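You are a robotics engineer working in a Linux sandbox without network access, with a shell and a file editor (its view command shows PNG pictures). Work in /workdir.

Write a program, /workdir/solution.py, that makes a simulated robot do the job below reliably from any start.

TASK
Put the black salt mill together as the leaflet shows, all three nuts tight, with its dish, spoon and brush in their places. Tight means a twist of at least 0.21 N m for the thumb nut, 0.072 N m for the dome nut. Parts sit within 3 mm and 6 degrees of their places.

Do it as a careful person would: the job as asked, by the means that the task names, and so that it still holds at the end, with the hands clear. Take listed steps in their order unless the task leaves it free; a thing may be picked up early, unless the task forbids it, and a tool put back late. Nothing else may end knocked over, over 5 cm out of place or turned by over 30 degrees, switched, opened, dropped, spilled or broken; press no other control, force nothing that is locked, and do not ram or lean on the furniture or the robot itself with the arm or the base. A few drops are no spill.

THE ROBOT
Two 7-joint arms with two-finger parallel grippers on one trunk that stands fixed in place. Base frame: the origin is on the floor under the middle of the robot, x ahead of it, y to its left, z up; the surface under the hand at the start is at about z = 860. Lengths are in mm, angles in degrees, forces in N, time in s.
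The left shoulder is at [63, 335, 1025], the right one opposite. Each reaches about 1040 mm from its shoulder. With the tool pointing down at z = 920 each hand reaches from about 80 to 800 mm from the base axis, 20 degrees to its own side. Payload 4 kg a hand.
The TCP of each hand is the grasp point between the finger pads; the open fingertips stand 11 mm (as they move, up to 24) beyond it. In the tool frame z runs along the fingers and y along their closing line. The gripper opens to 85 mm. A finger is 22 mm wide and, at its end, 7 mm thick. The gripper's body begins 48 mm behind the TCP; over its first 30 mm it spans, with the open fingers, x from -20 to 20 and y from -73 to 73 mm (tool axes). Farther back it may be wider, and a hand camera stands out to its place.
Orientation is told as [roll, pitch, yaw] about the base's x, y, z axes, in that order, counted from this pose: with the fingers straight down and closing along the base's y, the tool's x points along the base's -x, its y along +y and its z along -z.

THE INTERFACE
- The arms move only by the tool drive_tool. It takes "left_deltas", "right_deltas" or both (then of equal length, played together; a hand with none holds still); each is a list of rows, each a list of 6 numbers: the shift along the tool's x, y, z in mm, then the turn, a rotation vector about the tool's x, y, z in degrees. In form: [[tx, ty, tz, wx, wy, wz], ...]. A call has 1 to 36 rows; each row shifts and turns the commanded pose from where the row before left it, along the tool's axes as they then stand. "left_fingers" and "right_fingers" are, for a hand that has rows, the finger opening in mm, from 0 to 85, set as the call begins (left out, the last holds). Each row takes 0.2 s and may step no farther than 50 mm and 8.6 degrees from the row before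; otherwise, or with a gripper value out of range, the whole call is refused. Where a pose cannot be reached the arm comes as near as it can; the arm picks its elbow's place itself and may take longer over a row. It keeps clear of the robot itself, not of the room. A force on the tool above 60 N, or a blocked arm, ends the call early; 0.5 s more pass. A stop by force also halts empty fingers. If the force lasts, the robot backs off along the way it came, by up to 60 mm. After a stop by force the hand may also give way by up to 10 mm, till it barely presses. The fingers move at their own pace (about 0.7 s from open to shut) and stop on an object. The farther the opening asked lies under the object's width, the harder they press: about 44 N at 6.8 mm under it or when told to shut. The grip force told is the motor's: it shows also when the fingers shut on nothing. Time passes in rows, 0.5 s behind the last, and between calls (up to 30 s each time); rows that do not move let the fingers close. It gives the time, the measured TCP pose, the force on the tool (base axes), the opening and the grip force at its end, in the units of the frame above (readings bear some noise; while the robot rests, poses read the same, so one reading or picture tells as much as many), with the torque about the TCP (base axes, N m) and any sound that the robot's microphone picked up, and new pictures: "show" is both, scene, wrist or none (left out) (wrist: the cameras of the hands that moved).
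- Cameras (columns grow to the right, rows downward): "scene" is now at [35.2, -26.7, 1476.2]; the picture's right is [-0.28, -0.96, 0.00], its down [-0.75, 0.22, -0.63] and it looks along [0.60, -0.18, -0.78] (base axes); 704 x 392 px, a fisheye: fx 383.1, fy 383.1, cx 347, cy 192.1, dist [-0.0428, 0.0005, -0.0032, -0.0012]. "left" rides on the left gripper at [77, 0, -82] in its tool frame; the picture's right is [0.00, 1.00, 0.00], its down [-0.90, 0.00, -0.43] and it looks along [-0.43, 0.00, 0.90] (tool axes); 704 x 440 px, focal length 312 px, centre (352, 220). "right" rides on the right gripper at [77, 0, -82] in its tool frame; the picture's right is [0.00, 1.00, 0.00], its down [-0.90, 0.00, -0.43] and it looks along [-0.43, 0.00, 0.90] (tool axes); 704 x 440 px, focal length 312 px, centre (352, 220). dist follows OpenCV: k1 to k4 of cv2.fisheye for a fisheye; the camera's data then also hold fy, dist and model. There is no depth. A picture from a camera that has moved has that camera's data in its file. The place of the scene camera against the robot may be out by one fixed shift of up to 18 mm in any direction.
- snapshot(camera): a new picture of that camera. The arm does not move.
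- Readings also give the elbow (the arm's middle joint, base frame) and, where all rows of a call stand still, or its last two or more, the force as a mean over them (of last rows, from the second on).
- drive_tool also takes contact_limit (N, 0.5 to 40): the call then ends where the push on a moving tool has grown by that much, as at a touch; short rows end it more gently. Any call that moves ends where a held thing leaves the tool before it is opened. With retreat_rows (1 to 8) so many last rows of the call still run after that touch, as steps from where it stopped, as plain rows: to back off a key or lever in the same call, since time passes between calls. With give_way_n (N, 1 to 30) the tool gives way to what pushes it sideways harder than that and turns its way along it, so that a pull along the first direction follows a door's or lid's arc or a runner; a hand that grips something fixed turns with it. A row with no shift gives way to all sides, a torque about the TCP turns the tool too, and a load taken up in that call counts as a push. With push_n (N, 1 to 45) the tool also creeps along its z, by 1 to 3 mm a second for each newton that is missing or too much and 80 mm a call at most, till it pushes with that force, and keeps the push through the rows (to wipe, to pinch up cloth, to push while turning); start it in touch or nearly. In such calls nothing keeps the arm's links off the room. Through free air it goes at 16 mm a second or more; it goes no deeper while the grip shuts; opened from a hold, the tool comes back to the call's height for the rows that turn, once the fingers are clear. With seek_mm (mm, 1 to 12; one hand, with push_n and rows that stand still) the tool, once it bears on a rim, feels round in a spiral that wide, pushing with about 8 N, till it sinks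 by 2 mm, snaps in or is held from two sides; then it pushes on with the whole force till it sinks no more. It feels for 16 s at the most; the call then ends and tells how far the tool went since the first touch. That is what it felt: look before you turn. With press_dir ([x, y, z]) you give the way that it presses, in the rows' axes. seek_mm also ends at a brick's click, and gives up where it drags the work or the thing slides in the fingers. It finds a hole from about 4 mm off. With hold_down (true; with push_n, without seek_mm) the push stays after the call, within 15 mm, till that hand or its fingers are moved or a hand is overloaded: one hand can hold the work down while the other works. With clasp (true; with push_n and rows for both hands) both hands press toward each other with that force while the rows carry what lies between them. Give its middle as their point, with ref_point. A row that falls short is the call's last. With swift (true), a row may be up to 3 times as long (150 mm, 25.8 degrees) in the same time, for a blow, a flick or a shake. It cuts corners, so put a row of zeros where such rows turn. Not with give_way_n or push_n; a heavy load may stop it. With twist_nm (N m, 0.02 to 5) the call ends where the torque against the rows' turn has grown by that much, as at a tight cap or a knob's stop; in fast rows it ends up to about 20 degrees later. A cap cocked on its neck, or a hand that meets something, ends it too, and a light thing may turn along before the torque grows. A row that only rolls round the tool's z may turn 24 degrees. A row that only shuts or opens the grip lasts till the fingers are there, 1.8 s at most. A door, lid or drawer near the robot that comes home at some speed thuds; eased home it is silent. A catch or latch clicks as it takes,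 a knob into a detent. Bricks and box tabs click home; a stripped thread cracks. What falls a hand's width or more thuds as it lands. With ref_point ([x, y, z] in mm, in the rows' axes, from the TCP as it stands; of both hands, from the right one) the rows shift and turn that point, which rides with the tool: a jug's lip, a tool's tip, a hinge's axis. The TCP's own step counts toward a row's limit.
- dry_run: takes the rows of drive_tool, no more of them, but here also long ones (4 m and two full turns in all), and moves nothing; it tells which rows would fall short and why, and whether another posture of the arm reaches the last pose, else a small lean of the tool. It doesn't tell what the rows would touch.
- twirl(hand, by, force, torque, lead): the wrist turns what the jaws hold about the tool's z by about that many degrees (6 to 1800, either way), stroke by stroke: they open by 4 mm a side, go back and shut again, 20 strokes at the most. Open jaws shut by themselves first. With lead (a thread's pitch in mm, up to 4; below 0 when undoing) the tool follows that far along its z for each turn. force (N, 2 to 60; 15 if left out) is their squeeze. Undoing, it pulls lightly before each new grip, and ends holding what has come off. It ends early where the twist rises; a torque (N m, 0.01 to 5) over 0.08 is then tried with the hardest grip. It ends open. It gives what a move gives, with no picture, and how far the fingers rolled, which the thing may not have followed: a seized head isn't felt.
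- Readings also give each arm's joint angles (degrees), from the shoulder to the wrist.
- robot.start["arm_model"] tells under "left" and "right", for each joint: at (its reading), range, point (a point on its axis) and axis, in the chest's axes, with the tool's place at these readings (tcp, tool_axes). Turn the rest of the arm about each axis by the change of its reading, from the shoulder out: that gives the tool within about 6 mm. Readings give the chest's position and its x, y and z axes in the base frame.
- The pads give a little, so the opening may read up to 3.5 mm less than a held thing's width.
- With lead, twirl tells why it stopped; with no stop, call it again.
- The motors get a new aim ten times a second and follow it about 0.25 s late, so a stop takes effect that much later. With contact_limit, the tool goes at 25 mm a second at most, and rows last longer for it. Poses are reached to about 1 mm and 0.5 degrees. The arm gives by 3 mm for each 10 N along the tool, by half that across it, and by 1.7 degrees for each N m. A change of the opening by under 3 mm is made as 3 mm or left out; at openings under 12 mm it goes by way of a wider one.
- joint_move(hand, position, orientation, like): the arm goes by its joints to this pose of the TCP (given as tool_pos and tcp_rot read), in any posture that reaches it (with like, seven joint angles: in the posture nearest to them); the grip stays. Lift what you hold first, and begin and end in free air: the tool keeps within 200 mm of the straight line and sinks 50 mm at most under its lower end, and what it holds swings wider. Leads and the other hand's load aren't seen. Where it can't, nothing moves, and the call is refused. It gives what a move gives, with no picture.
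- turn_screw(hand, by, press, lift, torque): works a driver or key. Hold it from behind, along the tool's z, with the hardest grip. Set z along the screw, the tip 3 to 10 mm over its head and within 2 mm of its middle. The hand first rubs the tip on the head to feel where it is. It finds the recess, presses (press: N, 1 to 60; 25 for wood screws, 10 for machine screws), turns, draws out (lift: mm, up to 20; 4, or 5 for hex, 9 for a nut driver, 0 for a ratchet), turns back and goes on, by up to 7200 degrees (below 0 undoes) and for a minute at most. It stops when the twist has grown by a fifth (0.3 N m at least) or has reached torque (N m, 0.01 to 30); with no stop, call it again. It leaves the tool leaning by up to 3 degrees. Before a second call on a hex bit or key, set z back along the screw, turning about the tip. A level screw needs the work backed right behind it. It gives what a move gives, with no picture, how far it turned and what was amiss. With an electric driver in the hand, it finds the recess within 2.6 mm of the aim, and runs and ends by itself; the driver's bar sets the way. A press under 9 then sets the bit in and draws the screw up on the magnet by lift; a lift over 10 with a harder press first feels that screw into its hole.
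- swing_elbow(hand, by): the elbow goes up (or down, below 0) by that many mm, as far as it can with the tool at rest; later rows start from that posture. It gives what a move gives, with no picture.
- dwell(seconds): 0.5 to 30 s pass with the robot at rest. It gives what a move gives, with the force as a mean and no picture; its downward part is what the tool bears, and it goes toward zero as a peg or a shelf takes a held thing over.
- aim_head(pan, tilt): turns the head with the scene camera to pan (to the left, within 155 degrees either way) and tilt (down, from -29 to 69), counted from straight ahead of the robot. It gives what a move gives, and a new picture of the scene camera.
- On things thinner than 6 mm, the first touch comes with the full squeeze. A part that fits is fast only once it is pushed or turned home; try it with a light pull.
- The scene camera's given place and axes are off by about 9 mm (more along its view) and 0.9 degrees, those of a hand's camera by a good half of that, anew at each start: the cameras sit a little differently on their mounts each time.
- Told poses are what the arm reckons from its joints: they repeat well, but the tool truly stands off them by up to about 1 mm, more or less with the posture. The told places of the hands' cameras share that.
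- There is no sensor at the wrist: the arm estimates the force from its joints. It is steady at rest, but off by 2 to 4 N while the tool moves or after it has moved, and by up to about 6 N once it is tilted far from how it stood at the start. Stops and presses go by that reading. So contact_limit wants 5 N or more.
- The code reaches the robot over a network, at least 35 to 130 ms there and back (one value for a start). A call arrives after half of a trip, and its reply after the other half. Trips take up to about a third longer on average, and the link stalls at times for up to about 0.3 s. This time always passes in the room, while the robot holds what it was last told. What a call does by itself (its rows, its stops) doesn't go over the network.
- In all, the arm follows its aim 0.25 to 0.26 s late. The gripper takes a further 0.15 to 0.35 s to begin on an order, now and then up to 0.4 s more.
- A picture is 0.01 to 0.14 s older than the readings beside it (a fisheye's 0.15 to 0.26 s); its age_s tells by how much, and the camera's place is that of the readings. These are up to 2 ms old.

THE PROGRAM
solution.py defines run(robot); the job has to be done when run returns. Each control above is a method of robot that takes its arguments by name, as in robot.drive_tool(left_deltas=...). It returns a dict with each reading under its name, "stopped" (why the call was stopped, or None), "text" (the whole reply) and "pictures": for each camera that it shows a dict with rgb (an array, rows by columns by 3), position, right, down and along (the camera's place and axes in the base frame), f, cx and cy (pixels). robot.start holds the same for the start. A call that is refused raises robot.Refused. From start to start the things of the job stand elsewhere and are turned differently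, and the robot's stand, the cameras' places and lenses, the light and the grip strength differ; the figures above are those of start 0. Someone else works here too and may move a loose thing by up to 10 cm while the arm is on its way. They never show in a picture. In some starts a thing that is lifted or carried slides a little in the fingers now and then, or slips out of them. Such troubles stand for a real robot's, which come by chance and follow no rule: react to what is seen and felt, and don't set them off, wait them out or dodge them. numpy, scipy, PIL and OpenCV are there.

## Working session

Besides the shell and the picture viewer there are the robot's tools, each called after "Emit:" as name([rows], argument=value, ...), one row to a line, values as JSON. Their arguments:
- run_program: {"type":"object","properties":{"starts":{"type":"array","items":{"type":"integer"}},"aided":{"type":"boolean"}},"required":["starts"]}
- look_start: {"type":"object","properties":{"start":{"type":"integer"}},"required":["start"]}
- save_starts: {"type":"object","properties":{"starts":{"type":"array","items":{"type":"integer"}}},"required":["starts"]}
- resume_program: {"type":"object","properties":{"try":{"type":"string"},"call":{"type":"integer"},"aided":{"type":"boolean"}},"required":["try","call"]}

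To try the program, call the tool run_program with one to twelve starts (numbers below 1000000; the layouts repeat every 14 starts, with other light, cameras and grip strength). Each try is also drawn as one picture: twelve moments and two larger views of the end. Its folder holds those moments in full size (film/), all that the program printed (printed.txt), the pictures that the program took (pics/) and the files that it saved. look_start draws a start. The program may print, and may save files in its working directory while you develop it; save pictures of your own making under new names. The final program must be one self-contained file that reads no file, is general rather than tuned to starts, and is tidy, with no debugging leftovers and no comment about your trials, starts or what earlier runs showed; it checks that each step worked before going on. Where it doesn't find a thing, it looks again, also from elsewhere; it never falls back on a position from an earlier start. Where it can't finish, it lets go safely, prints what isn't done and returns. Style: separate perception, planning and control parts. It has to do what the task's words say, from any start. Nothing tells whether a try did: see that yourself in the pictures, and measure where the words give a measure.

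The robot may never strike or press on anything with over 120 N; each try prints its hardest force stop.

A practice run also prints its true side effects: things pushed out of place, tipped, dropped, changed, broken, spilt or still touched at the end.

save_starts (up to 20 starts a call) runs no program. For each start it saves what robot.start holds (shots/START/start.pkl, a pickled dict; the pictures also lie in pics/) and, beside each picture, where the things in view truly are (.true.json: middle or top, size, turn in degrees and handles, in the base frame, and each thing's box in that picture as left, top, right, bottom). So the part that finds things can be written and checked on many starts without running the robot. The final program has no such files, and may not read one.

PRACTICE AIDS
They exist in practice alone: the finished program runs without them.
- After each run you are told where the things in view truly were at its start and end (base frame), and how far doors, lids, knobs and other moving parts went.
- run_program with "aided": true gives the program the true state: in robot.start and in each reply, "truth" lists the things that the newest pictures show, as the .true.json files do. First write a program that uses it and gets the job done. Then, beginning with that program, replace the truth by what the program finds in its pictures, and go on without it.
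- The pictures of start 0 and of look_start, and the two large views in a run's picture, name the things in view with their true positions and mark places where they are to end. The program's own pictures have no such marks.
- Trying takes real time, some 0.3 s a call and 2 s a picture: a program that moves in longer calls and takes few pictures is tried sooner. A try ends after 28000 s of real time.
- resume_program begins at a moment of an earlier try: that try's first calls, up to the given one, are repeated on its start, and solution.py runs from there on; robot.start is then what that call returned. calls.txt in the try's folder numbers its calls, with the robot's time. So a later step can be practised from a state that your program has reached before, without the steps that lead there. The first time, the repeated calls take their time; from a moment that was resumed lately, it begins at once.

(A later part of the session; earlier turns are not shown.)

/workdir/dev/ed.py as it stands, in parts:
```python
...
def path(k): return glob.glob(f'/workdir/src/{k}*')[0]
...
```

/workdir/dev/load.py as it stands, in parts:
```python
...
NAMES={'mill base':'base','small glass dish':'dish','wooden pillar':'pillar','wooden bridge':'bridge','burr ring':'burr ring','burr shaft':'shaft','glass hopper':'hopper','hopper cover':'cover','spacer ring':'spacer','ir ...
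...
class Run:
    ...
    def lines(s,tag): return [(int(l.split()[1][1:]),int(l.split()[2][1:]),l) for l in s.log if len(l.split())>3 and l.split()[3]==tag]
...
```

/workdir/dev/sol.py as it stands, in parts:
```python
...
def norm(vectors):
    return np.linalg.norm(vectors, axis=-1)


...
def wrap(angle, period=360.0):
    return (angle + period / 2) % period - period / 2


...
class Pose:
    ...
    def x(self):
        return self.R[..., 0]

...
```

Emit:
run_program(starts=[84,99,114,129,144])

```text
start 84: the program ran to its end; ended at 2696 s after 1343 calls; force stops 0; side effects: none; picture: runs/024_start84/film.png
truly, at the start (base frame, mm): mill base middle [627.0, -95.0, 908.0], turned -74.0 degrees; small glass dish middle [588.0, 97.0, 895.0], turned 85.0 degrees; wooden pillar middle [465.0, 194.0, 904.0], turned -103.0 degrees; wooden pillar middle [438.0, 266.0, 904.0], turned 3.0 degrees; wooden bridge middle [695.0, 158.0, 884.0], turned 102.0 degrees; burr ring middle [785.0, -408.0, 878.0], turned -92.0 degrees; burr shaft middle [726.0, -453.0, 913.0], turned -80.0 degrees; glass hopper middle [616.0, -229.0, 885.0], turned 8.0 degrees; hopper cover middle [520.0, -524.0, 886.0], turned 36.0 degrees; spacer ring middle [512.0, -458.0, 883.0], turned 93.0 degrees; iron crank middle [481.0, -310.0, 892.0], turned -103.0 degrees; wooden grip middle [684.0, -375.0, 894.0], turned 74.0 degrees; salt spoon middle [595.0, 269.0, 917.0], turned -80.0 degrees; burr brush middle [606.0, 205.0, 913.0], turned -80.0 degrees; thumb nut middle [673.0, 287.0, 885.0], turned -152.0 degrees; thumb nut middle [550.0, 307.0, 872.0], turned 10.0 degrees
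truly, at the end (base frame, mm): mill base middle [627.0, -95.0, 908.0], turned -74.0 degrees; small glass dish middle [619.0, -97.0, 892.0], turned 104.0 degrees; wooden pillar middle [600.0, -31.0, 900.0], turned -110.0 degrees; wooden pillar middle [637.0, -163.0, 900.0], turned -39.0 degrees; wooden bridge middle [620.0, -98.0, 932.0], turned 106.0 degrees; glass hopper middle [619.0, -97.0, 961.0], turned -147.0 degrees; hopper cover middle [619.0, -97.0, 985.0], turned 48.0 degrees; iron crank middle [626.0, -123.0, 1019.0], turned -75.0 degrees; wooden grip middle [634.0, -152.0, 1031.0], turned -158.0 degrees; salt spoon middle [658.0, -39.0, 927.0], turned -74.0 degrees; burr brush middle [683.0, -126.0, 923.0], turned -45.0 degrees; thumb nut middle [600.0, -32.0, 945.0], turned -77.0 degrees; thumb nut middle [637.0, -163.0, 945.0], turned 68.0 degrees; dome nut middle [619.0, -97.0, 1025.0], turned 73.0 degrees; mill burr board middle [619.0, -402.0, 869.0], turned -80.0 degrees
Trying again: the hopper slipped out of the fingers.
Trying again: the burr ring slipped out of the fingers.
Trying again: the shaft slipped out of the fingers.
Trying again: the spoon slipped out of the fingers.
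Trying again: the spoon cannot be taken as it lies.
The mill is put together.

start 99: the program ran to its end; ended at 2299 s after 1162 calls; force stops 0; side effects: none; picture: runs/024_start99/film.png
truly, at the start (base frame, mm): mill base middle [615.0, -24.0, 908.0], turned 104.0 degrees; small glass dish middle [439.0, 132.0, 895.0], turned -29.0 degrees; wooden pillar middle [566.0, 399.0, 871.0], turned -180.0 degrees; wooden pillar middle [528.0, 219.0, 904.0], turned 25.0 degrees; wooden bridge middle [696.0, 226.0, 884.0], turned -95.0 degrees; burr ring middle [673.0, -406.0, 878.0], turned -123.0 degrees; burr shaft middle [685.0, -340.0, 913.0], turned -88.0 degrees; glass hopper middle [591.0, -282.0, 901.0], turned -88.0 degrees; hopper cover middle [443.0, -176.0, 886.0], turned -19.0 degrees; spacer ring middle [588.0, -225.0, 883.0], turned 147.0 degrees; iron crank middle [520.0, -250.0, 892.0], turned -79.0 degrees; wooden grip middle [660.0, -262.0, 894.0], turned -43.0 degrees; salt spoon middle [627.0, 318.0, 917.0], turned -95.0 degrees; burr brush middle [621.0, 253.0, 913.0], turned -95.0 degrees; thumb nut middle [436.0, 338.0, 875.0], turned 81.0 degrees; thumb nut middle [575.0, 204.0, 885.0], turned 82.0 degrees
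truly, at the end (base frame, mm): mill base middle [571.0, -25.0, 908.0], turned 101.0 degrees; small glass dish middle [580.0, -24.0, 892.0], turned -154.0 degrees; wooden pillar middle [567.0, 43.0, 900.0], turned -21.0 degrees; wooden bridge middle [580.0, -24.0, 932.0], turned 100.0 degrees; burr ring middle [579.0, -24.0, 937.0], turned 120.0 degrees; glass hopper middle [579.0, -24.0, 961.0], turned -49.0 degrees; hopper cover middle [579.0, -24.0, 985.0], turned 78.0 degrees; spacer ring middle [578.0, -24.0, 999.0], turned 130.0 degrees; iron crank middle [574.0, 3.0, 1019.0], turned 100.0 degrees; wooden grip middle [569.0, 32.0, 1031.0], turned -93.0 degrees; salt spoon middle [534.0, -78.0, 927.0], turned 101.0 degrees; burr brush middle [518.0, 10.0, 923.0], turned -78.0 degrees; thumb nut middle [567.0, 43.0, 945.0], turned -93.0 degrees; thumb nut middle [592.0, -91.0, 945.0], turned 21.0 degrees; dome nut middle [579.0, -24.0, 1025.0], turned 120.0 degrees; mill burr board middle [588.0, -273.0, 869.0], turned -88.0 degrees
Trying again: the thumb nut is no longer where it was.
The mill is put together.

start 114: the program ran to its end; ended at 2374 s after 1181 calls; force stops 0; side effects: none; picture: runs/024_start114/film.png
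truly, at the start (base frame, mm): mill base middle [588.0, -52.0, 908.0], turned 145.0 degrees; small glass dish middle [462.0, 385.0, 889.0], turned -80.0 degrees; wooden pillar middle [600.0, 132.0, 904.0], turned 89.0 degrees; wooden pillar middle [448.0, 307.0, 904.0], turned 148.0 degrees; wooden bridge middle [689.0, 219.0, 884.0], turned -97.0 degrees; burr ring middle [756.0, -371.0, 888.0], turned -115.0 degrees; burr shaft middle [709.0, -423.0, 913.0], turned -92.0 degrees; glass hopper middle [627.0, -330.0, 901.0], turned 31.0 degrees; hopper cover middle [488.0, -292.0, 886.0], turned -93.0 degrees; spacer ring middle [625.0, -401.0, 883.0], turned 27.0 degrees; iron crank middle [574.0, -231.0, 892.0], turned -66.0 degrees; wooden grip middle [533.0, -443.0, 894.0], turned -82.0 degrees; salt spoon middle [622.0, 313.0, 917.0], turned -97.0 degrees; burr brush middle [614.0, 249.0, 913.0], turned -97.0 degrees; thumb nut middle [546.0, 369.0, 872.0], turned 98.0 degrees; dome nut middle [703.0, -331.0, 888.0], turned -79.0 degrees
truly, at the end (base frame, mm): mill base middle [588.0, -52.0, 908.0], turned 145.0 degrees; small glass dish middle [593.0, -45.0, 892.0], turned -84.0 degrees; wooden pillar middle [538.0, -5.0, 900.0], turned 148.0 degrees; wooden bridge middle [594.0, -45.0, 932.0], turned 144.0 degrees; burr ring middle [595.0, -44.0, 937.0], turned -164.0 degrees; glass hopper middle [595.0, -45.0, 961.0], turned 91.0 degrees; hopper cover middle [595.0, -45.0, 985.0], turned -109.0 degrees; spacer ring middle [595.0, -44.0, 999.0], turned 101.0 degrees; iron crank middle [572.0, -29.0, 1019.0], turned 147.0 degrees; wooden grip middle [547.0, -13.0, 1031.0], turned 96.0 degrees; salt spoon middle [598.0, -115.0, 927.0], turned 143.0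 degrees; burr brush middle [526.0, -63.0, 923.0], turned -144.0 degrees; thumb nut middle [649.0, -85.0, 945.0], turned 56.0 degrees; thumb nut middle [538.0, -6.0, 945.0], turned 82.0 degrees; dome nut middle [595.0, -44.0, 1025.0], turned 126.0 degrees; mill burr board middle [616.0, -350.0, 869.0], turned -92.0 degrees
Trying again: the hopper slipped out of the fingers.
The mill is put together.

start 129: the program ran to its end; ended at 3031 s after 1543 calls; force stops 0; side effects: none; picture: runs/024_start129/film.png
truly, at the start (base frame, mm): mill base middle [672.0, -4.0, 908.0], turned -93.0 degrees; small glass dish middle [616.0, 153.0, 895.0], turned 175.0 degrees; wooden pillar middle [531.0, 412.0, 871.0], turned -174.0 degrees; wooden pillar middle [732.0, 112.0, 878.0], turned -177.0 degrees; wooden bridge middle [742.0, 310.0, 884.0], turned -99.0 degrees; burr ring middle [748.0, -181.0, 888.0], turned -101.0 degrees; burr shaft middle [734.0, -351.0, 913.0], turned -95.0 degrees; glass hopper middle [528.0, -372.0, 901.0], turned -165.0 degrees; hopper cover middle [715.0, -266.0, 886.0], turned 39.0 degrees; spacer ring middle [510.0, -193.0, 883.0], turned 140.0 degrees; iron crank middle [603.0, -256.0, 892.0], turned -96.0 degrees; wooden grip middle [613.0, -386.0, 894.0], turned 23.0 degrees; salt spoon middle [661.0, 341.0, 917.0], turned -87.0 degrees; burr brush middle [665.0, 276.0, 913.0], turned -87.0 degrees; thumb nut middle [571.0, 410.0, 867.0], turned -45.0 degrees; thumb nut middle [633.0, 227.0, 885.0], turned 80.0 degrees
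truly, at the end (base frame, mm): mill base middle [633.0, -27.0, 908.0], turned -91.0 degrees; small glass dish middle [625.0, -27.0, 892.0], turned -155.0 degrees; wooden pillar middle [624.0, -95.0, 900.0], turned 148.0 degrees; wooden pillar middle [625.0, 42.0, 900.0], turned -180.0 degrees; wooden bridge middle [624.0, -27.0, 932.0], turned 89.0 degrees; burr ring middle [624.0, -27.0, 937.0], turned -38.0 degrees; burr shaft middle [624.0, -27.0, 978.0], turned -96.0 degrees; glass hopper middle [624.0, -27.0, 961.0], turned 70.0 degrees; hopper cover middle [624.0, -27.0, 985.0], turned 12.0 degrees; spacer ring middle [624.0, -27.0, 999.0], turned -153.0 degrees; iron crank middle [623.0, -54.0, 1019.0], turned -91.0 degrees; wooden grip middle [623.0, -84.0, 1031.0], turned 42.0 degrees; salt spoon middle [679.0, 17.0, 927.0], turned -89.0 degrees; burr brush middle [678.0, -72.0, 923.0], turned 47.0 degrees; thumb nut middle [624.0, -95.0, 945.0], turned 83.0 degrees; thumb nut middle [625.0, 41.0, 945.0], turned 156.0 degrees
Trying again: the base has not come near enough.
Trying again: the thumb nut slipped out of the fingers.
Trying again: the hopper slipped out of the fingers.
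Trying again: the brush slipped out of the fingers.
Trying again: the left hand finds no way there.
The mill is put together.

start 144: the program ran to its end; ended at 2192 s after 1072 calls; force stops 0; side effects: none; picture: runs/024_start144/film.png
truly, at the start (base frame, mm): mill base middle [534.0, 90.0, 908.0], turned -92.0 degrees; small glass dish middle [544.0, 277.0, 895.0], turned -166.0 degrees; wooden pillar middle [545.0, 464.0, 904.0], turned 33.0 degrees; wooden pillar middle [454.0, 331.0, 904.0], turned 81.0 degrees; wooden bridge middle [680.0, 402.0, 884.0], turned -83.0 degrees; burr ring middle [757.0, -169.0, 888.0], turned -32.0 degrees; burr shaft middle [720.0, -296.0, 913.0], turned -91.0 degrees; glass hopper middle [677.0, -127.0, 901.0], turned -133.0 degrees; hopper cover middle [562.0, -313.0, 886.0], turned -116.0 degrees; spacer ring middle [608.0, -210.0, 883.0], turned 57.0 degrees; iron crank middle [458.0, -278.0, 884.0], turned 55.0 degrees; wooden grip middle [491.0, -139.0, 894.0], turned 66.0 degrees; burr brush middle [600.0, 413.0, 913.0], turned -83.0 degrees; thumb nut middle [583.0, 365.0, 885.0], turned -85.0 degrees; thumb nut middle [492.0, 450.0, 885.0], turned 174.0 degrees; dome nut middle [519.0, -191.0, 888.0], turned -106.0 degrees
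truly, at the end (base frame, mm): mill base middle [534.0, 91.0, 908.0], turned -92.0 degrees; small glass dish middle [525.0, 90.0, 892.0], turned 111.0 degrees; wooden pillar middle [522.0, 24.0, 900.0], turned -30.0 degrees; wooden pillar middle [528.0, 158.0, 900.0], turned 97.0 degrees; wooden bridge middle [525.0, 90.0, 932.0], turned -92.0 degrees; burr ring middle [525.0, 90.0, 937.0], turned 37.0 degrees; burr shaft middle [525.0, 90.0, 978.0], turned -97.0 degrees; glass hopper middle [526.0, 90.0, 961.0], turned -19.0 degrees; hopper cover middle [525.0, 90.0, 985.0], turned -121.0 degrees; spacer ring middle [525.0, 90.0, 999.0], turned 114.0 degrees; iron crank middle [524.0, 63.0, 1019.0], turned -92.0 degrees; wooden grip middle [523.0, 33.0, 1031.0], turned 71.0 degrees; salt spoon middle [581.0, 134.0, 927.0], turned -92.0 degrees; burr brush middle [577.0, 44.0, 923.0], turned -153.0 degrees; thumb nut middle [522.0, 23.0, 945.0], turned -88.0 degrees; thumb nut middle [527.0, 159.0, 945.0], turned 42.0 degrees
Trying again: the thumb nut slipped out of the fingers.
The mill is put together.
```

View /workdir/runs/024_start84/film.png

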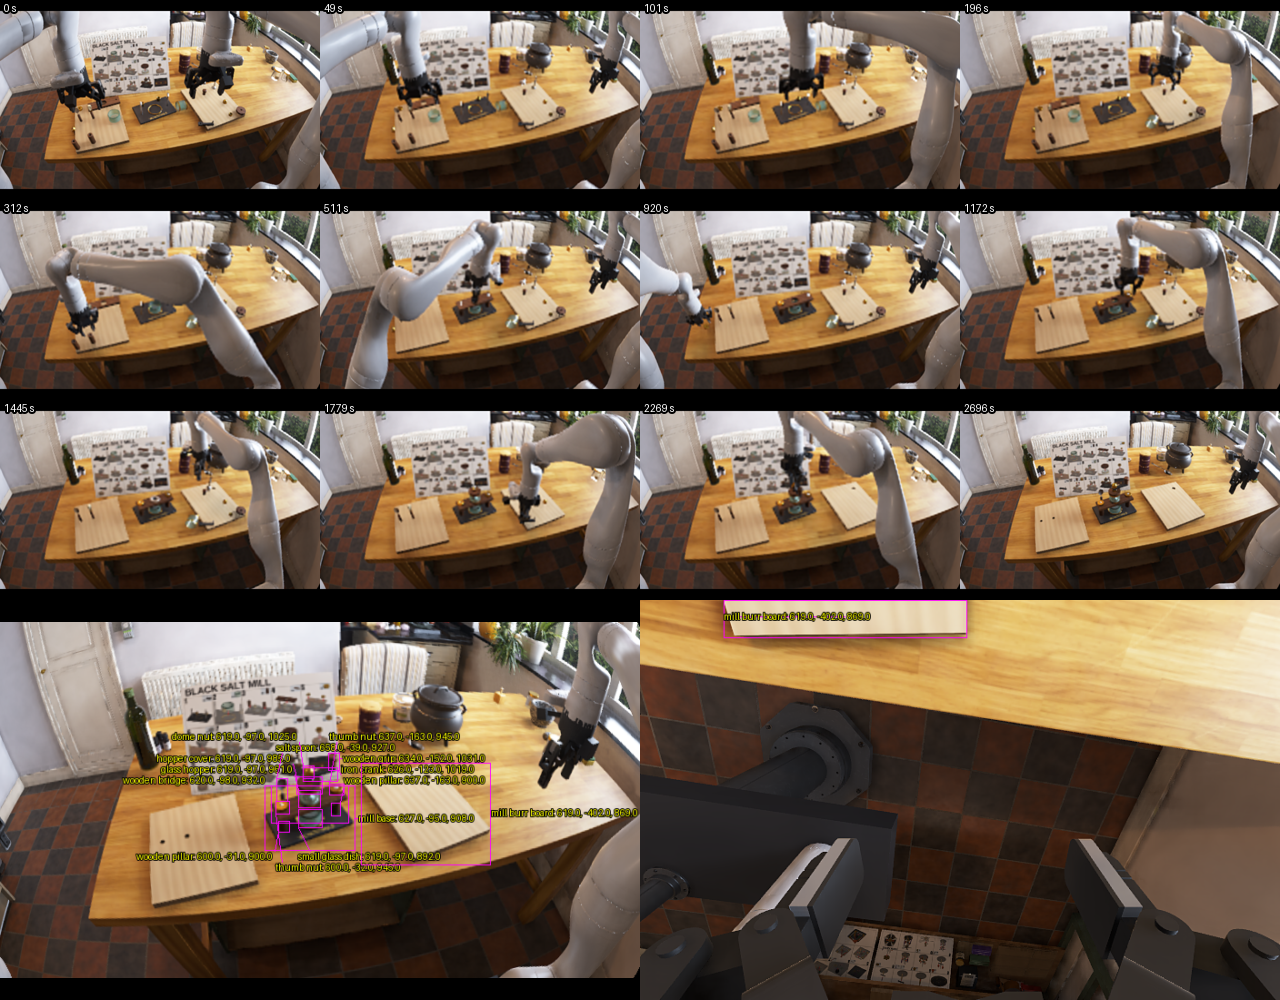

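```bash
cd /workdir; cat > dev/ends.py <<'E'
import sys,glob,os,cv2,numpy as np
rows=[]
for d in sorted(glob.glob(f'/workdir/runs/{sys.argv[1]}_start*')):
    fs=sorted(glob.glob(d+'/pics/*.png'),key=lambda f:int(os.path.basename(f).split('_')[0]))
    ims=[cv2.imread(f)[::-1,::-1][:,132:572] for f in (fs[-1],fs[-4])]
    im=np.ascontiguousarray(np.vstack([cv2.resize(i,(330,330),interpolation=cv2.INTER_AREA) for i in ims])); cv2.putText(im,os.path.basename(d),(4,16),0,.5,(0,255,255),1); rows.append(im)
cv2.imwrite('/workdir/dev/m.png',np.hstack(rows))
E
python3 dev/ends.py 024; ls runs/024_start129; grep -n "joint_move" runs/024_start129/calls.txt
```

```text
calls.txt
film
film.png
pics
printed.txt
solution.py
1096:1096 1985.1 s joint_move
1430:1430 2847.8 s joint_move
```

View /workdir/dev/m.png

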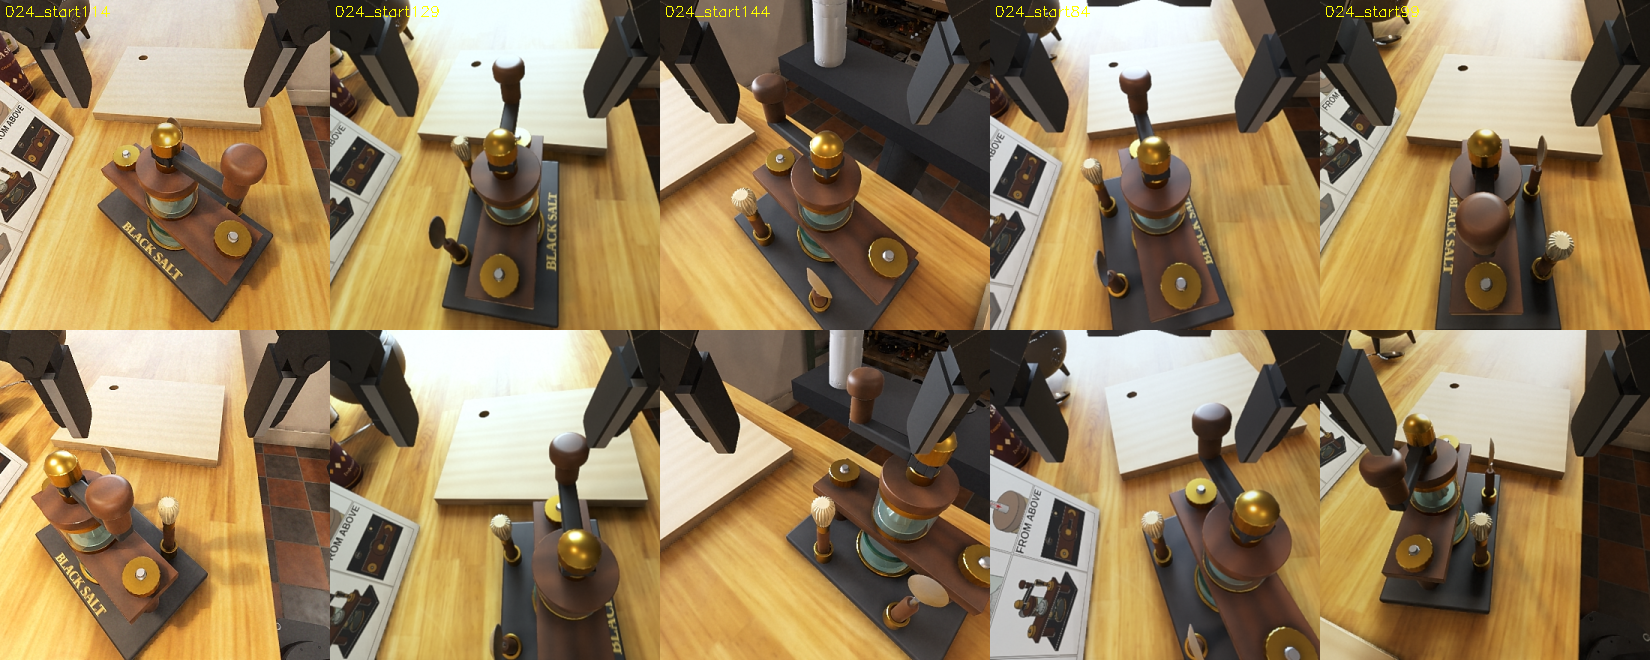

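Emit:
run_program(starts=[159,174,189,204,223])

```text
start 159: the program ran to its end; ended at 2249 s after 1159 calls; force stops 0; side effects: none; picture: runs/025_start159/film.png
truly, at the start (base frame, mm): mill base middle [549.0, -41.0, 908.0], turned -155.0 degrees; small glass dish middle [455.0, 277.0, 896.0], turned -164.0 degrees; wooden pillar middle [481.0, 384.0, 871.0], turned -6.0 degrees; wooden pillar middle [464.0, 194.0, 904.0], turned -102.0 degrees; wooden bridge middle [702.0, 242.0, 884.0], turned -88.0 degrees; burr ring middle [471.0, -211.0, 870.0], turned -91.0 degrees; burr shaft middle [748.0, -448.0, 907.0], turned -55.0 degrees; glass hopper middle [733.0, -266.0, 901.0], turned 157.0 degrees; hopper cover middle [588.0, -235.0, 886.0], turned -66.0 degrees; spacer ring middle [553.0, -360.0, 883.0], turned 177.0 degrees; iron crank middle [516.0, -439.0, 892.0], turned -50.0 degrees; wooden grip middle [756.0, -396.0, 894.0], turned 126.0 degrees; salt spoon middle [622.0, 325.0, 917.0], turned -88.0 degrees; burr brush middle [623.0, 260.0, 913.0], turned -88.0 degrees; thumb nut middle [515.0, 107.0, 872.0], turned 144.0 degrees; thumb nut middle [683.0, 88.0, 867.0], turned 46.0 degrees
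truly, at the end (base frame, mm): mill base middle [549.0, -41.0, 908.0], turned -155.0 degrees; small glass dish middle [545.0, -33.0, 892.0], turned 44.0 degrees; wooden pillar middle [484.0, -62.0, 900.0], turned 145.0 degrees; wooden bridge middle [546.0, -33.0, 932.0], turned 25.0 degrees; burr ring middle [546.0, -32.0, 937.0], turned 161.0 degrees; burr shaft middle [546.0, -32.0, 978.0], turned 111.0 degrees; glass hopper middle [546.0, -32.0, 961.0], turned 161.0 degrees; hopper cover middle [546.0, -32.0, 985.0], turned 31.0 degrees; spacer ring middle [546.0, -32.0, 999.0], turned -102.0 degrees; iron crank middle [521.0, -44.0, 1019.0], turned -154.0 degrees; wooden grip middle [495.0, -57.0, 1031.0], turned -60.0 degrees; salt spoon middle [609.0, -62.0, 927.0], turned -154.0 degrees; burr brush middle [527.0, -101.0, 923.0], turned -165.0 degrees; thumb nut middle [606.0, -3.0, 945.0], turned -146.0 degrees; thumb nut middle [483.0, -62.0, 945.0], turned 108.0 degrees; dome nut middle [546.0, -32.0, 1025.0], turned -16.0 degrees
The mill is put together.

start 174: the program ran to its end; ended at 2163 s after 1053 calls; force stops 0; side effects: none; picture: runs/025_start174/film.png
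truly, at the start (base frame, mm): mill base middle [554.0, -103.0, 908.0], turned -99.0 degrees; small glass dish middle [448.0, 259.0, 896.0], turned -21.0 degrees; wooden pillar middle [554.0, 243.0, 904.0], turned 155.0 degrees; wooden pillar middle [456.0, 168.0, 904.0], turned 75.0 degrees; wooden bridge middle [687.0, 126.0, 884.0], turned 93.0 degrees; burr ring middle [721.0, -364.0, 888.0], turned -61.0 degrees; burr shaft middle [645.0, -189.0, 870.0], turned -179.0 degrees; glass hopper middle [476.0, -486.0, 901.0], turned 82.0 degrees; hopper cover middle [747.0, -447.0, 886.0], turned -64.0 degrees; spacer ring middle [578.0, -434.0, 883.0], turned 127.0 degrees; iron crank middle [591.0, -320.0, 892.0], turned 63.0 degrees; wooden grip middle [610.0, -478.0, 894.0], turned 86.0 degrees; salt spoon middle [620.0, 301.0, 917.0], turned -95.0 degrees; burr brush middle [615.0, 236.0, 913.0], turned -95.0 degrees; thumb nut middle [494.0, 344.0, 885.0], turned 9.0 degrees; thumb nut middle [701.0, 291.0, 885.0], turned 155.0 degrees
truly, at the end (base frame, mm): mill base middle [554.0, -103.0, 908.0], turned -100.0 degrees; small glass dish middle [546.0, -101.0, 892.0], turned 56.0 degrees; wooden pillar middle [557.0, -34.0, 900.0], turned -161.0 degrees; wooden pillar middle [535.0, -169.0, 900.0], turned 0.0 degrees; wooden bridge middle [546.0, -101.0, 932.0], turned 81.0 degrees; burr ring middle [547.0, -101.0, 937.0], turned -113.0 degrees; glass hopper middle [547.0, -100.0, 961.0], turned 102.0 degrees; hopper cover middle [547.0, -101.0, 985.0], turned -109.0 degrees; spacer ring middle [548.0, -101.0, 999.0], turned 149.0 degrees; iron crank middle [543.0, -128.0, 1019.0], turned -100.0 degrees; wooden grip middle [537.0, -157.0, 1031.0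], turned -8.0 degrees; salt spoon middle [606.0, -65.0, 927.0], turned -99.0 degrees; burr brush middle [592.0, -155.0, 923.0], turned 166.0 degrees; thumb nut middle [534.0, -168.0, 945.0], turned -105.0 degrees; thumb nut middle [557.0, -34.0, 945.0], turned 114.0 degrees; dome nut middle [548.0, -101.0, 1025.0], turned 51.0 degrees
The shaft slid in the fingers.
The mill is put together.

start 189: the program ran to its end; ended at 2325 s after 1193 calls; force stops 0; side effects: none; picture: runs/025_start189/film.png
truly, at the start (base frame, mm): mill base middle [565.0, -88.0, 908.0], turned 54.0 degrees; small glass dish middle [554.0, 107.0, 895.0], turned -98.0 degrees; wooden pillar middle [431.0, 317.0, 904.0], turned 112.0 degrees; wooden pillar middle [682.0, 53.0, 871.0], turned 174.0 degrees; wooden bridge middle [683.0, 205.0, 884.0], turned -90.0 degrees; burr ring middle [714.0, -314.0, 888.0], turned 32.0 degrees; burr shaft middle [605.0, -581.0, 870.0], turned -7.0 degrees; glass hopper middle [486.0, -268.0, 901.0], turned -140.0 degrees; hopper cover middle [596.0, -367.0, 886.0], turned -95.0 degrees; spacer ring middle [704.0, -485.0, 883.0], turned -106.0 degrees; iron crank middle [756.0, -424.0, 885.0], turned 137.0 degrees; wooden grip middle [659.0, -205.0, 876.0], turned 70.0 degrees; salt spoon middle [605.0, 289.0, 917.0], turned -90.0 degrees; burr brush middle [605.0, 224.0, 913.0], turned -90.0 degrees; thumb nut middle [557.0, 272.0, 885.0], turned -153.0 degrees; thumb nut middle [560.0, 217.0, 885.0], turned 90.0 degrees
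truly, at the end (base frame, mm): mill base middle [564.0, -87.0, 908.0], turned 54.0 degrees; small glass dish middle [573.0, -93.0, 892.0], turned -171.0 degrees; wooden pillar middle [532.0, -148.0, 900.0], turned 42.0 degrees; wooden bridge middle [571.0, -93.0, 932.0], turned -126.0 degrees; burr ring middle [571.0, -93.0, 937.0], turned 130.0 degrees; glass hopper middle [571.0, -93.0, 961.0], turned -144.0 degrees; hopper cover middle [571.0, -93.0, 985.0], turned -171.0 degrees; spacer ring middle [571.0, -93.0, 999.0], turned -47.0 degrees; iron crank middle [587.0, -71.0, 1019.0], turned 54.0 degrees; wooden grip middle [604.0, -47.0, 1031.0], turned -72.0 degrees; salt spoon middle [501.0, -97.0, 927.0], turned 54.0 degrees; burr brush middle [554.0, -24.0, 923.0], turned -76.0 degrees; thumb nut middle [532.0, -148.0, 945.0], turned 178.0 degrees; thumb nut middle [612.0, -38.0, 945.0], turned 72.0 degrees; dome nut middle [571.0, -93.0, 1025.0], turned 135.0 degrees; mill burr board middle [594.0, -371.0, 869.0], turned -96.0 degrees
The dish slid in the fingers.
The pillar slid in the fingers.
The mill is put together.

start 204: the program ran to its end; ended at 2300 s after 1146 calls; force stops 0; side effects: none; picture: runs/025_start204/film.png
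truly, at the start (base frame, mm): mill base middle [608.0, 45.0, 908.0], turned -176.0 degrees; small glass dish middle [581.0, 297.0, 895.0], turned -168.0 degrees; wooden pillar middle [485.0, 305.0, 904.0], turned -21.0 degrees; wooden pillar middle [546.0, 404.0, 904.0], turned -131.0 degrees; wooden bridge middle [702.0, 300.0, 884.0], turned -92.0 degrees; burr ring middle [648.0, -160.0, 888.0], turned -86.0 degrees; burr shaft middle [679.0, -282.0, 913.0], turned -88.0 degrees; glass hopper middle [470.0, -214.0, 901.0], turned 84.0 degrees; hopper cover middle [541.0, -149.0, 886.0], turned -77.0 degrees; spacer ring middle [721.0, -204.0, 883.0], turned -59.0 degrees; iron crank middle [543.0, -298.0, 892.0], turned 154.0 degrees; wooden grip middle [533.0, -243.0, 894.0], turned -179.0 degrees; salt spoon middle [615.0, 472.0, 917.0], turned -90.0 degrees; burr brush middle [615.0, 407.0, 913.0], turned -90.0 degrees; thumb nut middle [505.0, 542.0, 867.0], turned -165.0 degrees; thumb nut middle [429.0, 306.0, 874.0], turned 155.0 degrees
truly, at the end (base frame, mm): mill base middle [565.0, 50.0, 908.0], turned -176.0 degrees; small glass dish middle [564.0, 59.0, 892.0], turned 80.0 degrees; wooden pillar middle [496.0, 55.0, 900.0], turned -148.0 degrees; wooden bridge middle [565.0, 60.0, 932.0], turned 3.0 degrees; burr ring middle [566.0, 60.0, 937.0], turned 177.0 degrees; glass hopper middle [566.0, 61.0, 961.0], turned 112.0 degrees; hopper cover middle [566.0, 60.0, 985.0], turned -4.0 degrees; spacer ring middle [566.0, 60.0, 999.0], turned -7.0 degrees; iron crank middle [538.0, 59.0, 1019.0], turned -177.0 degrees; wooden grip middle [509.0, 57.0, 1031.0], turned -50.0 degrees; salt spoon middle [613.0, 8.0, 927.0], turned -177.0 degrees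; burr brush middle [523.0, 3.0, 923.0], turned -128.0 degrees; thumb nut middle [633.0, 63.0, 945.0], turned -19.0 degrees; thumb nut middle [497.0, 55.0, 945.0], turned 90.0 degrees; dome nut middle [566.0, 60.0, 1025.0], turned -87.0 degrees; mill frame board middle [585.0, 387.0, 869.0], turned -90.0 degrees
The mill is put together.

start 223: the program ran to its end; ended at 2420 s after 1183 calls; force stops 0; side effects: none; picture: runs/025_start223/film.png
truly, at the start (base frame, mm): mill base middle [641.0, 8.0, 908.0], turned -119.0 degrees; small glass dish middle [658.0, 203.0, 895.0], turned -92.0 degrees; wooden pillar middle [586.0, 283.0, 904.0], turned -89.0 degrees; wooden pillar middle [504.0, 363.0, 904.0], turned 140.0 degrees; wooden bridge middle [769.0, 396.0, 883.0], turned 68.0 degrees; burr ring middle [790.0, -209.0, 888.0], turned 179.0 degrees; burr shaft middle [708.0, -476.0, 870.0], turned -2.0 degrees; glass hopper middle [834.0, -106.0, 885.0], turned 178.0 degrees; hopper cover middle [596.0, -305.0, 886.0], turned 161.0 degrees; spacer ring middle [768.0, -302.0, 883.0], turned 43.0 degrees; iron crank middle [645.0, -197.0, 892.0], turned -177.0 degrees; wooden grip middle [678.0, -344.0, 894.0], turned -121.0 degrees; salt spoon middle [673.0, 357.0, 917.0], turned -92.0 degrees; burr brush middle [671.0, 292.0, 913.0], turned -92.0 degrees; thumb nut middle [606.0, 434.0, 867.0], turned 165.0 degrees; thumb nut middle [539.0, 271.0, 885.0], turned -81.0 degrees
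truly, at the end (base frame, mm): mill base middle [597.0, 11.0, 908.0], turned -121.0 degrees; small glass dish middle [589.0, 15.0, 892.0], turned -20.0 degrees; wooden pillar middle [625.0, 74.0, 900.0], turned -71.0 degrees; wooden pillar middle [554.0, -43.0, 900.0], turned 166.0 degrees; wooden bridge middle [590.0, 15.0, 932.0], turned 59.0 degrees; burr ring middle [590.0, 16.0, 937.0], turned 139.0 degrees; burr shaft middle [590.0, 16.0, 978.0], turned -127.0 degrees; glass hopper middle [590.0, 16.0, 961.0], turned 14.0 degrees; hopper cover middle [590.0, 16.0, 985.0], turned 159.0 degrees; spacer ring middle [590.0, 16.0, 999.0], turned 77.0 degrees; iron crank middle [576.0, -7.0, 1019.0], turned -122.0 degrees; wooden grip middle [560.0, -32.0, 1031.0], turned -172.0 degrees; salt spoon middle [659.0, 26.0, 927.0], turned -121.0 degrees; burr brush middle [612.0, -51.0, 923.0], turned -148.0 degrees; thumb nut middle [554.0, -43.0, 945.0], turned -87.0 degrees; thumb nut middle [624.0, 74.0, 945.0], turned -179.0 degrees
The mill is put together.
```

```bash
cd /workdir; python3 dev/ends.py 025; cat runs/025_start223/printed.txt | cut -c1-200; for r in runs/02[45]_*; do echo "$(basename $r) twirls $(grep -c twirl $r/calls.txt)"; done; grep -h twirl runs/023_start71/log.txt | cut -c1-170
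```

```text
The mill is put together.
024_start114 twirls 20
024_start129 twirls 20
024_start144 twirls 20
024_start84 twirls 20
024_start99 twirls 20
025_start159 twirls 19
025_start174 twirls 20
025_start189 twirls 20
025_start204 twirls 20
025_start223 twirls 20
609 c394 p89   twirl 1800 0.27 [590.9 -93.0 970.9] 900.0 | off[0 0 0] F[0.6 -1.0 1.2] w44.6 
672 c396 p89   twirl 1800 0.27 [590.5 -93.1 966.5] 720.0 | off[0 0 0] F[-0.1 0.1 3.0] w44.6 
739 c398 p89   twirl 1800 0.27 [590.6 -93.0 967.1] 553.0 | off[0 0 0] F[0.1 2.7 2.1] w45.4 the twist at the wrist rose 
752 c400 p89   twirl 60 0.27 [589.8 -92.9 968.4] 2.0 | off[0 0 0] F[1.7 0.8 1.1] w44.3 the twist at the wrist rose 
765 c402 p89   twirl 60 0.27 [590.6 -92.9 968.4] 1.0 | off[0 0 0] F[0.2 0.7 2.2] w44.3 the twist at the wrist rose 
778 c404 p89   twirl 30 0.38 [590.7 -92.9 968.4] 1.0 | off[0 0 0] F[-1.1 0.6 1.2] w44.3 the twist at the wrist rose 
987 c507 p109   twirl 1800 0.27 [566.7 41.9 970.3] 890.0 | off[0 0 0] F[0.5 0.4 1.5] w44.3 
1048 c509 p109   twirl 1800 0.27 [567.3 41.9 966.8] 730.0 | off[0 0 0] F[0.9 1.2 -0.1] w44.3 
1114 c511 p109   twirl 1800 0.27 [567.6 42.3 967.5] 540.0 | off[0 0 0] F[1.7 0.6 0] w44.3 the twist at the wrist rose 
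1127 c513 p109   twirl 60 0.27 [567.0 42.6 968.8] 1.0 | off[0 0 0] F[0 0.6 0.9] w44.3 the twist at the wrist rose 
1140 c515 p109   twirl 60 0.27 [567.4 42.2 968.9] 1.0 | off[0 0 0] F[0.4 0.4 -0.7] w44.3 the twist at the wrist rose 
1147 c517 p109   twirl 30 0.38 [567.6 41.7 969.2] 30.0 | off[0 0 0] F[0.5 1.5 -0.6] w44.3 
1742 c923 p199   twirl 1800 0.11 [577.1 -26.6 1046.0] 890.0 | off[0 0 0] F[-0.6 0.7 -0.1] w32.8 
1815 c925 p199   twirl 1800 0.11 [578.0 -27.0 1042.9] 900.0 | off[0 0 0] F[-2.2 0.6 0.8] w32.8 
1867 c927 p199   twirl 1800 0.11 [578.6 -26.3 1043.3] 476.0 | off[0 0 0] F[-2.1 -1.2 1.1] w32.8 the twist at the wrist rose 
1880 c929 p199   twirl 60 0.11 [578.8 -26.5 1044.5] 12.0 | off[0 0 0] F[0.6 0.8 1.4] w33.5 the twist at the wrist rose 
1893 c931 p199   twirl 60 0.11 [577.8 -26.4 1044.5] 2.0 | off[0 0 0] F[-1.7 -0.4 1.7] w32.4 the twist at the wrist rose 
1900 c933 p199   twirl 30 0.15 [578.4 -27.3 1044.7] 30.0 | off[0 0 0] F[-0.7 0.8 0.5] w32.4 
1968 c972 p206   twirl 101.1 None [579.0 -27.9 1042.0] 101.0 | off[0 0 0] F[-1.4 -0.8 0.7] w32.8 
2155 c1087 p231   twirl 270.6 None [578.2 -26.7 1043.0] 271.0 | off[0 0 0] F[-0.9 -1.0 0.9] w32.4 
```

View /workdir/dev/m.png

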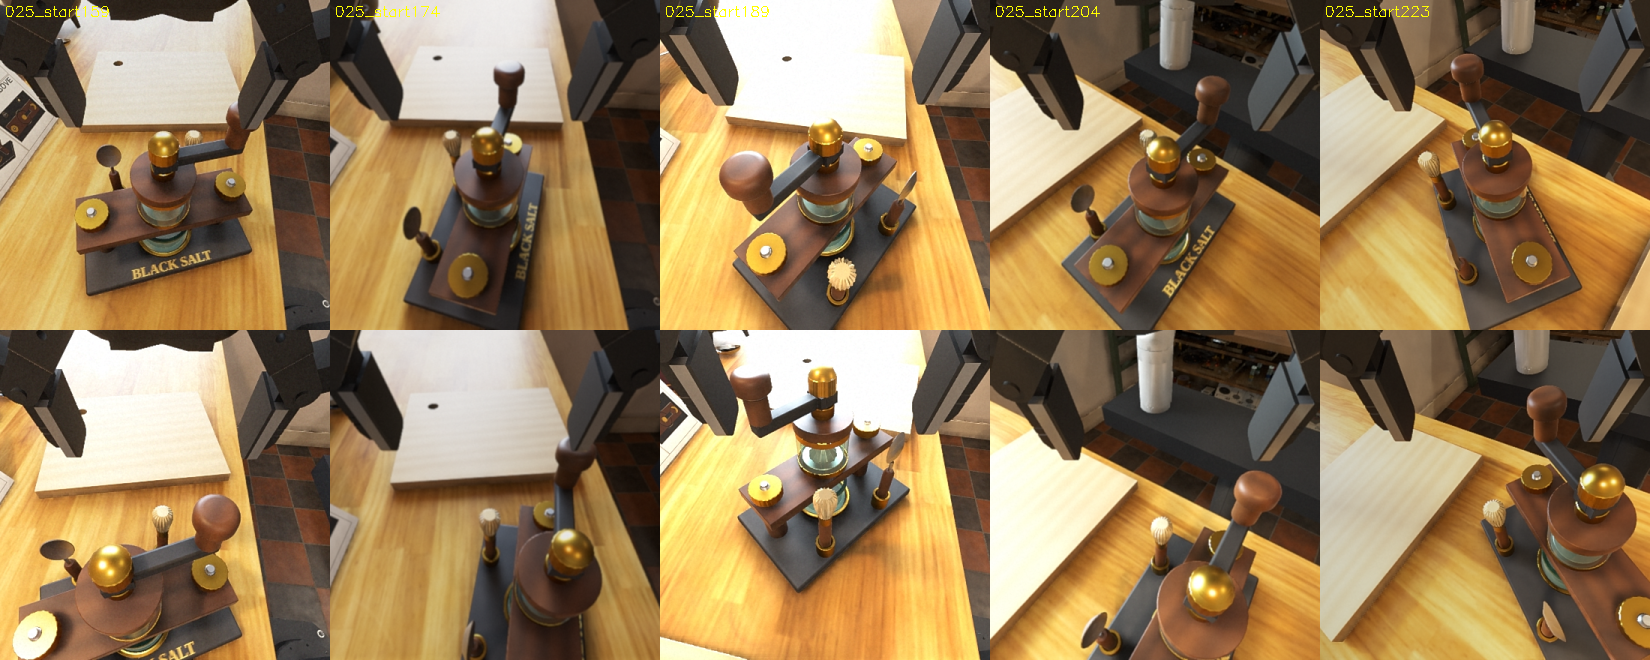

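```bash
cd /workdir/dev && export OMP_NUM_THREADS=1 OPENBLAS_NUM_THREADS=1; cat > t23.py <<'E'
from load import *
for d in sorted(glob.glob(f'/workdir/runs/{sys.argv[1]}_start*')):
    name=os.path.basename(d); r=Run(name); out=[]; last=0
    for c2,p2,l2 in r.lines('TIGHT'):
        tw=[x for x in r.lines('twirl') if last<x[0]<c2]; last=c2; p=tw[0][1]
        kind='dome nut' if 'dome' in l2 else 'thumb nut'; at=np.array(l2.split('[')[1].split(']')[0].split(),float)
        def yaw(p,kind):
            for q in (p,p-1,p-2):
                T=[t for t in r.meta[q][7] if NAMES[t['name']]==kind and norm(at-t['centre'])<40]
                if T: return T[0]['yaw']
            return np.nan
        d=yaw(p,kind)-yaw(p2,kind)
        if kind=='dome nut': d-=yaw(p,'crank')-yaw(p2,'crank')
        e=max(r.meta); end=yaw(p2,kind)-yaw(e,kind)-(yaw(p2,'crank')-yaw(e,'crank') if kind=='dome nut' else yaw(p2,'bridge')*0 if 0 else 0)
        out.append(f"{kind[0]} {wrap(d):.0f} (later {wrap(end):+.0f})")
    print(name,out)
E
python3 t23.py 023; python3 t23.py 021; grep -il "crack" ../runs/02*/log.txt
```

```text
023_start71 ['t 15 (later -1)', 't 17 (later -1)', 'd 56 (later +nan)']
023_start72 ['t 17 (later -1)', 't 17 (later -1)', 'd nan (later +nan)']
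023_start73 ['t 15 (later +0)', 't 16 (later +0)', 'd nan (later +nan)']
023_start75 ['t 16 (later -1)', 't 17 (later -2)', 't -2 (later +0)', 'd 59 (later +nan)']
023_start77 ['t 15 (later +0)', 't 16 (later +0)', 'd nan (later +nan)']
023_start78 ['t 17 (later -1)', 't 19 (later -1)', 'd nan (later +nan)']
023_start80 ['t 15 (later -1)', 't 15 (later -1)', 'd nan (later +0)']
023_start81 ['t 21 (later -1)', 't 20 (later +0)', 'd nan (later +nan)']
023_start82 ['t 16 (later -1)', 't 15 (later +0)', 'd 28 (later +0)']
023_start83 ['t 14 (later +0)', 't 15 (later +0)', 'd nan (later +nan)']
021_start44 ['t 14 (later +0)', 't 15 (later +0)', 'd 82 (later -1)']
021_start45 ['t 16 (later +0)', 't 15 (later -1)', 'd 27 (later +0)']
021_start46 ['t 16 (later -1)', 't 15 (later +0)', 'd nan (later +nan)']
021_start47 ['t 15 (later +0)', 't 21 (later +0)', 'd nan (later +nan)']
021_start50 ['t 18 (later -1)', 't 19 (later -1)', 'd nan (later +nan)']
021_start51 ['t 15 (later -2)', 't 72 (later -1)', 'd nan (later +nan)']
021_start53 ['t 17 (later +0)', 't 14 (later +0)', 'd 65 (later +nan)']
021_start55 ['t 15 (later -1)', 't 15 (later -1)', 'd 29 (later +nan)']
021_start57 ['t 16 (later -1)', 't 17 (later -1)', 'd nan (later +nan)']
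021_start69 ['t 16 (later -1)', 't 15 (later +0)', 'd nan (later +nan)']
```

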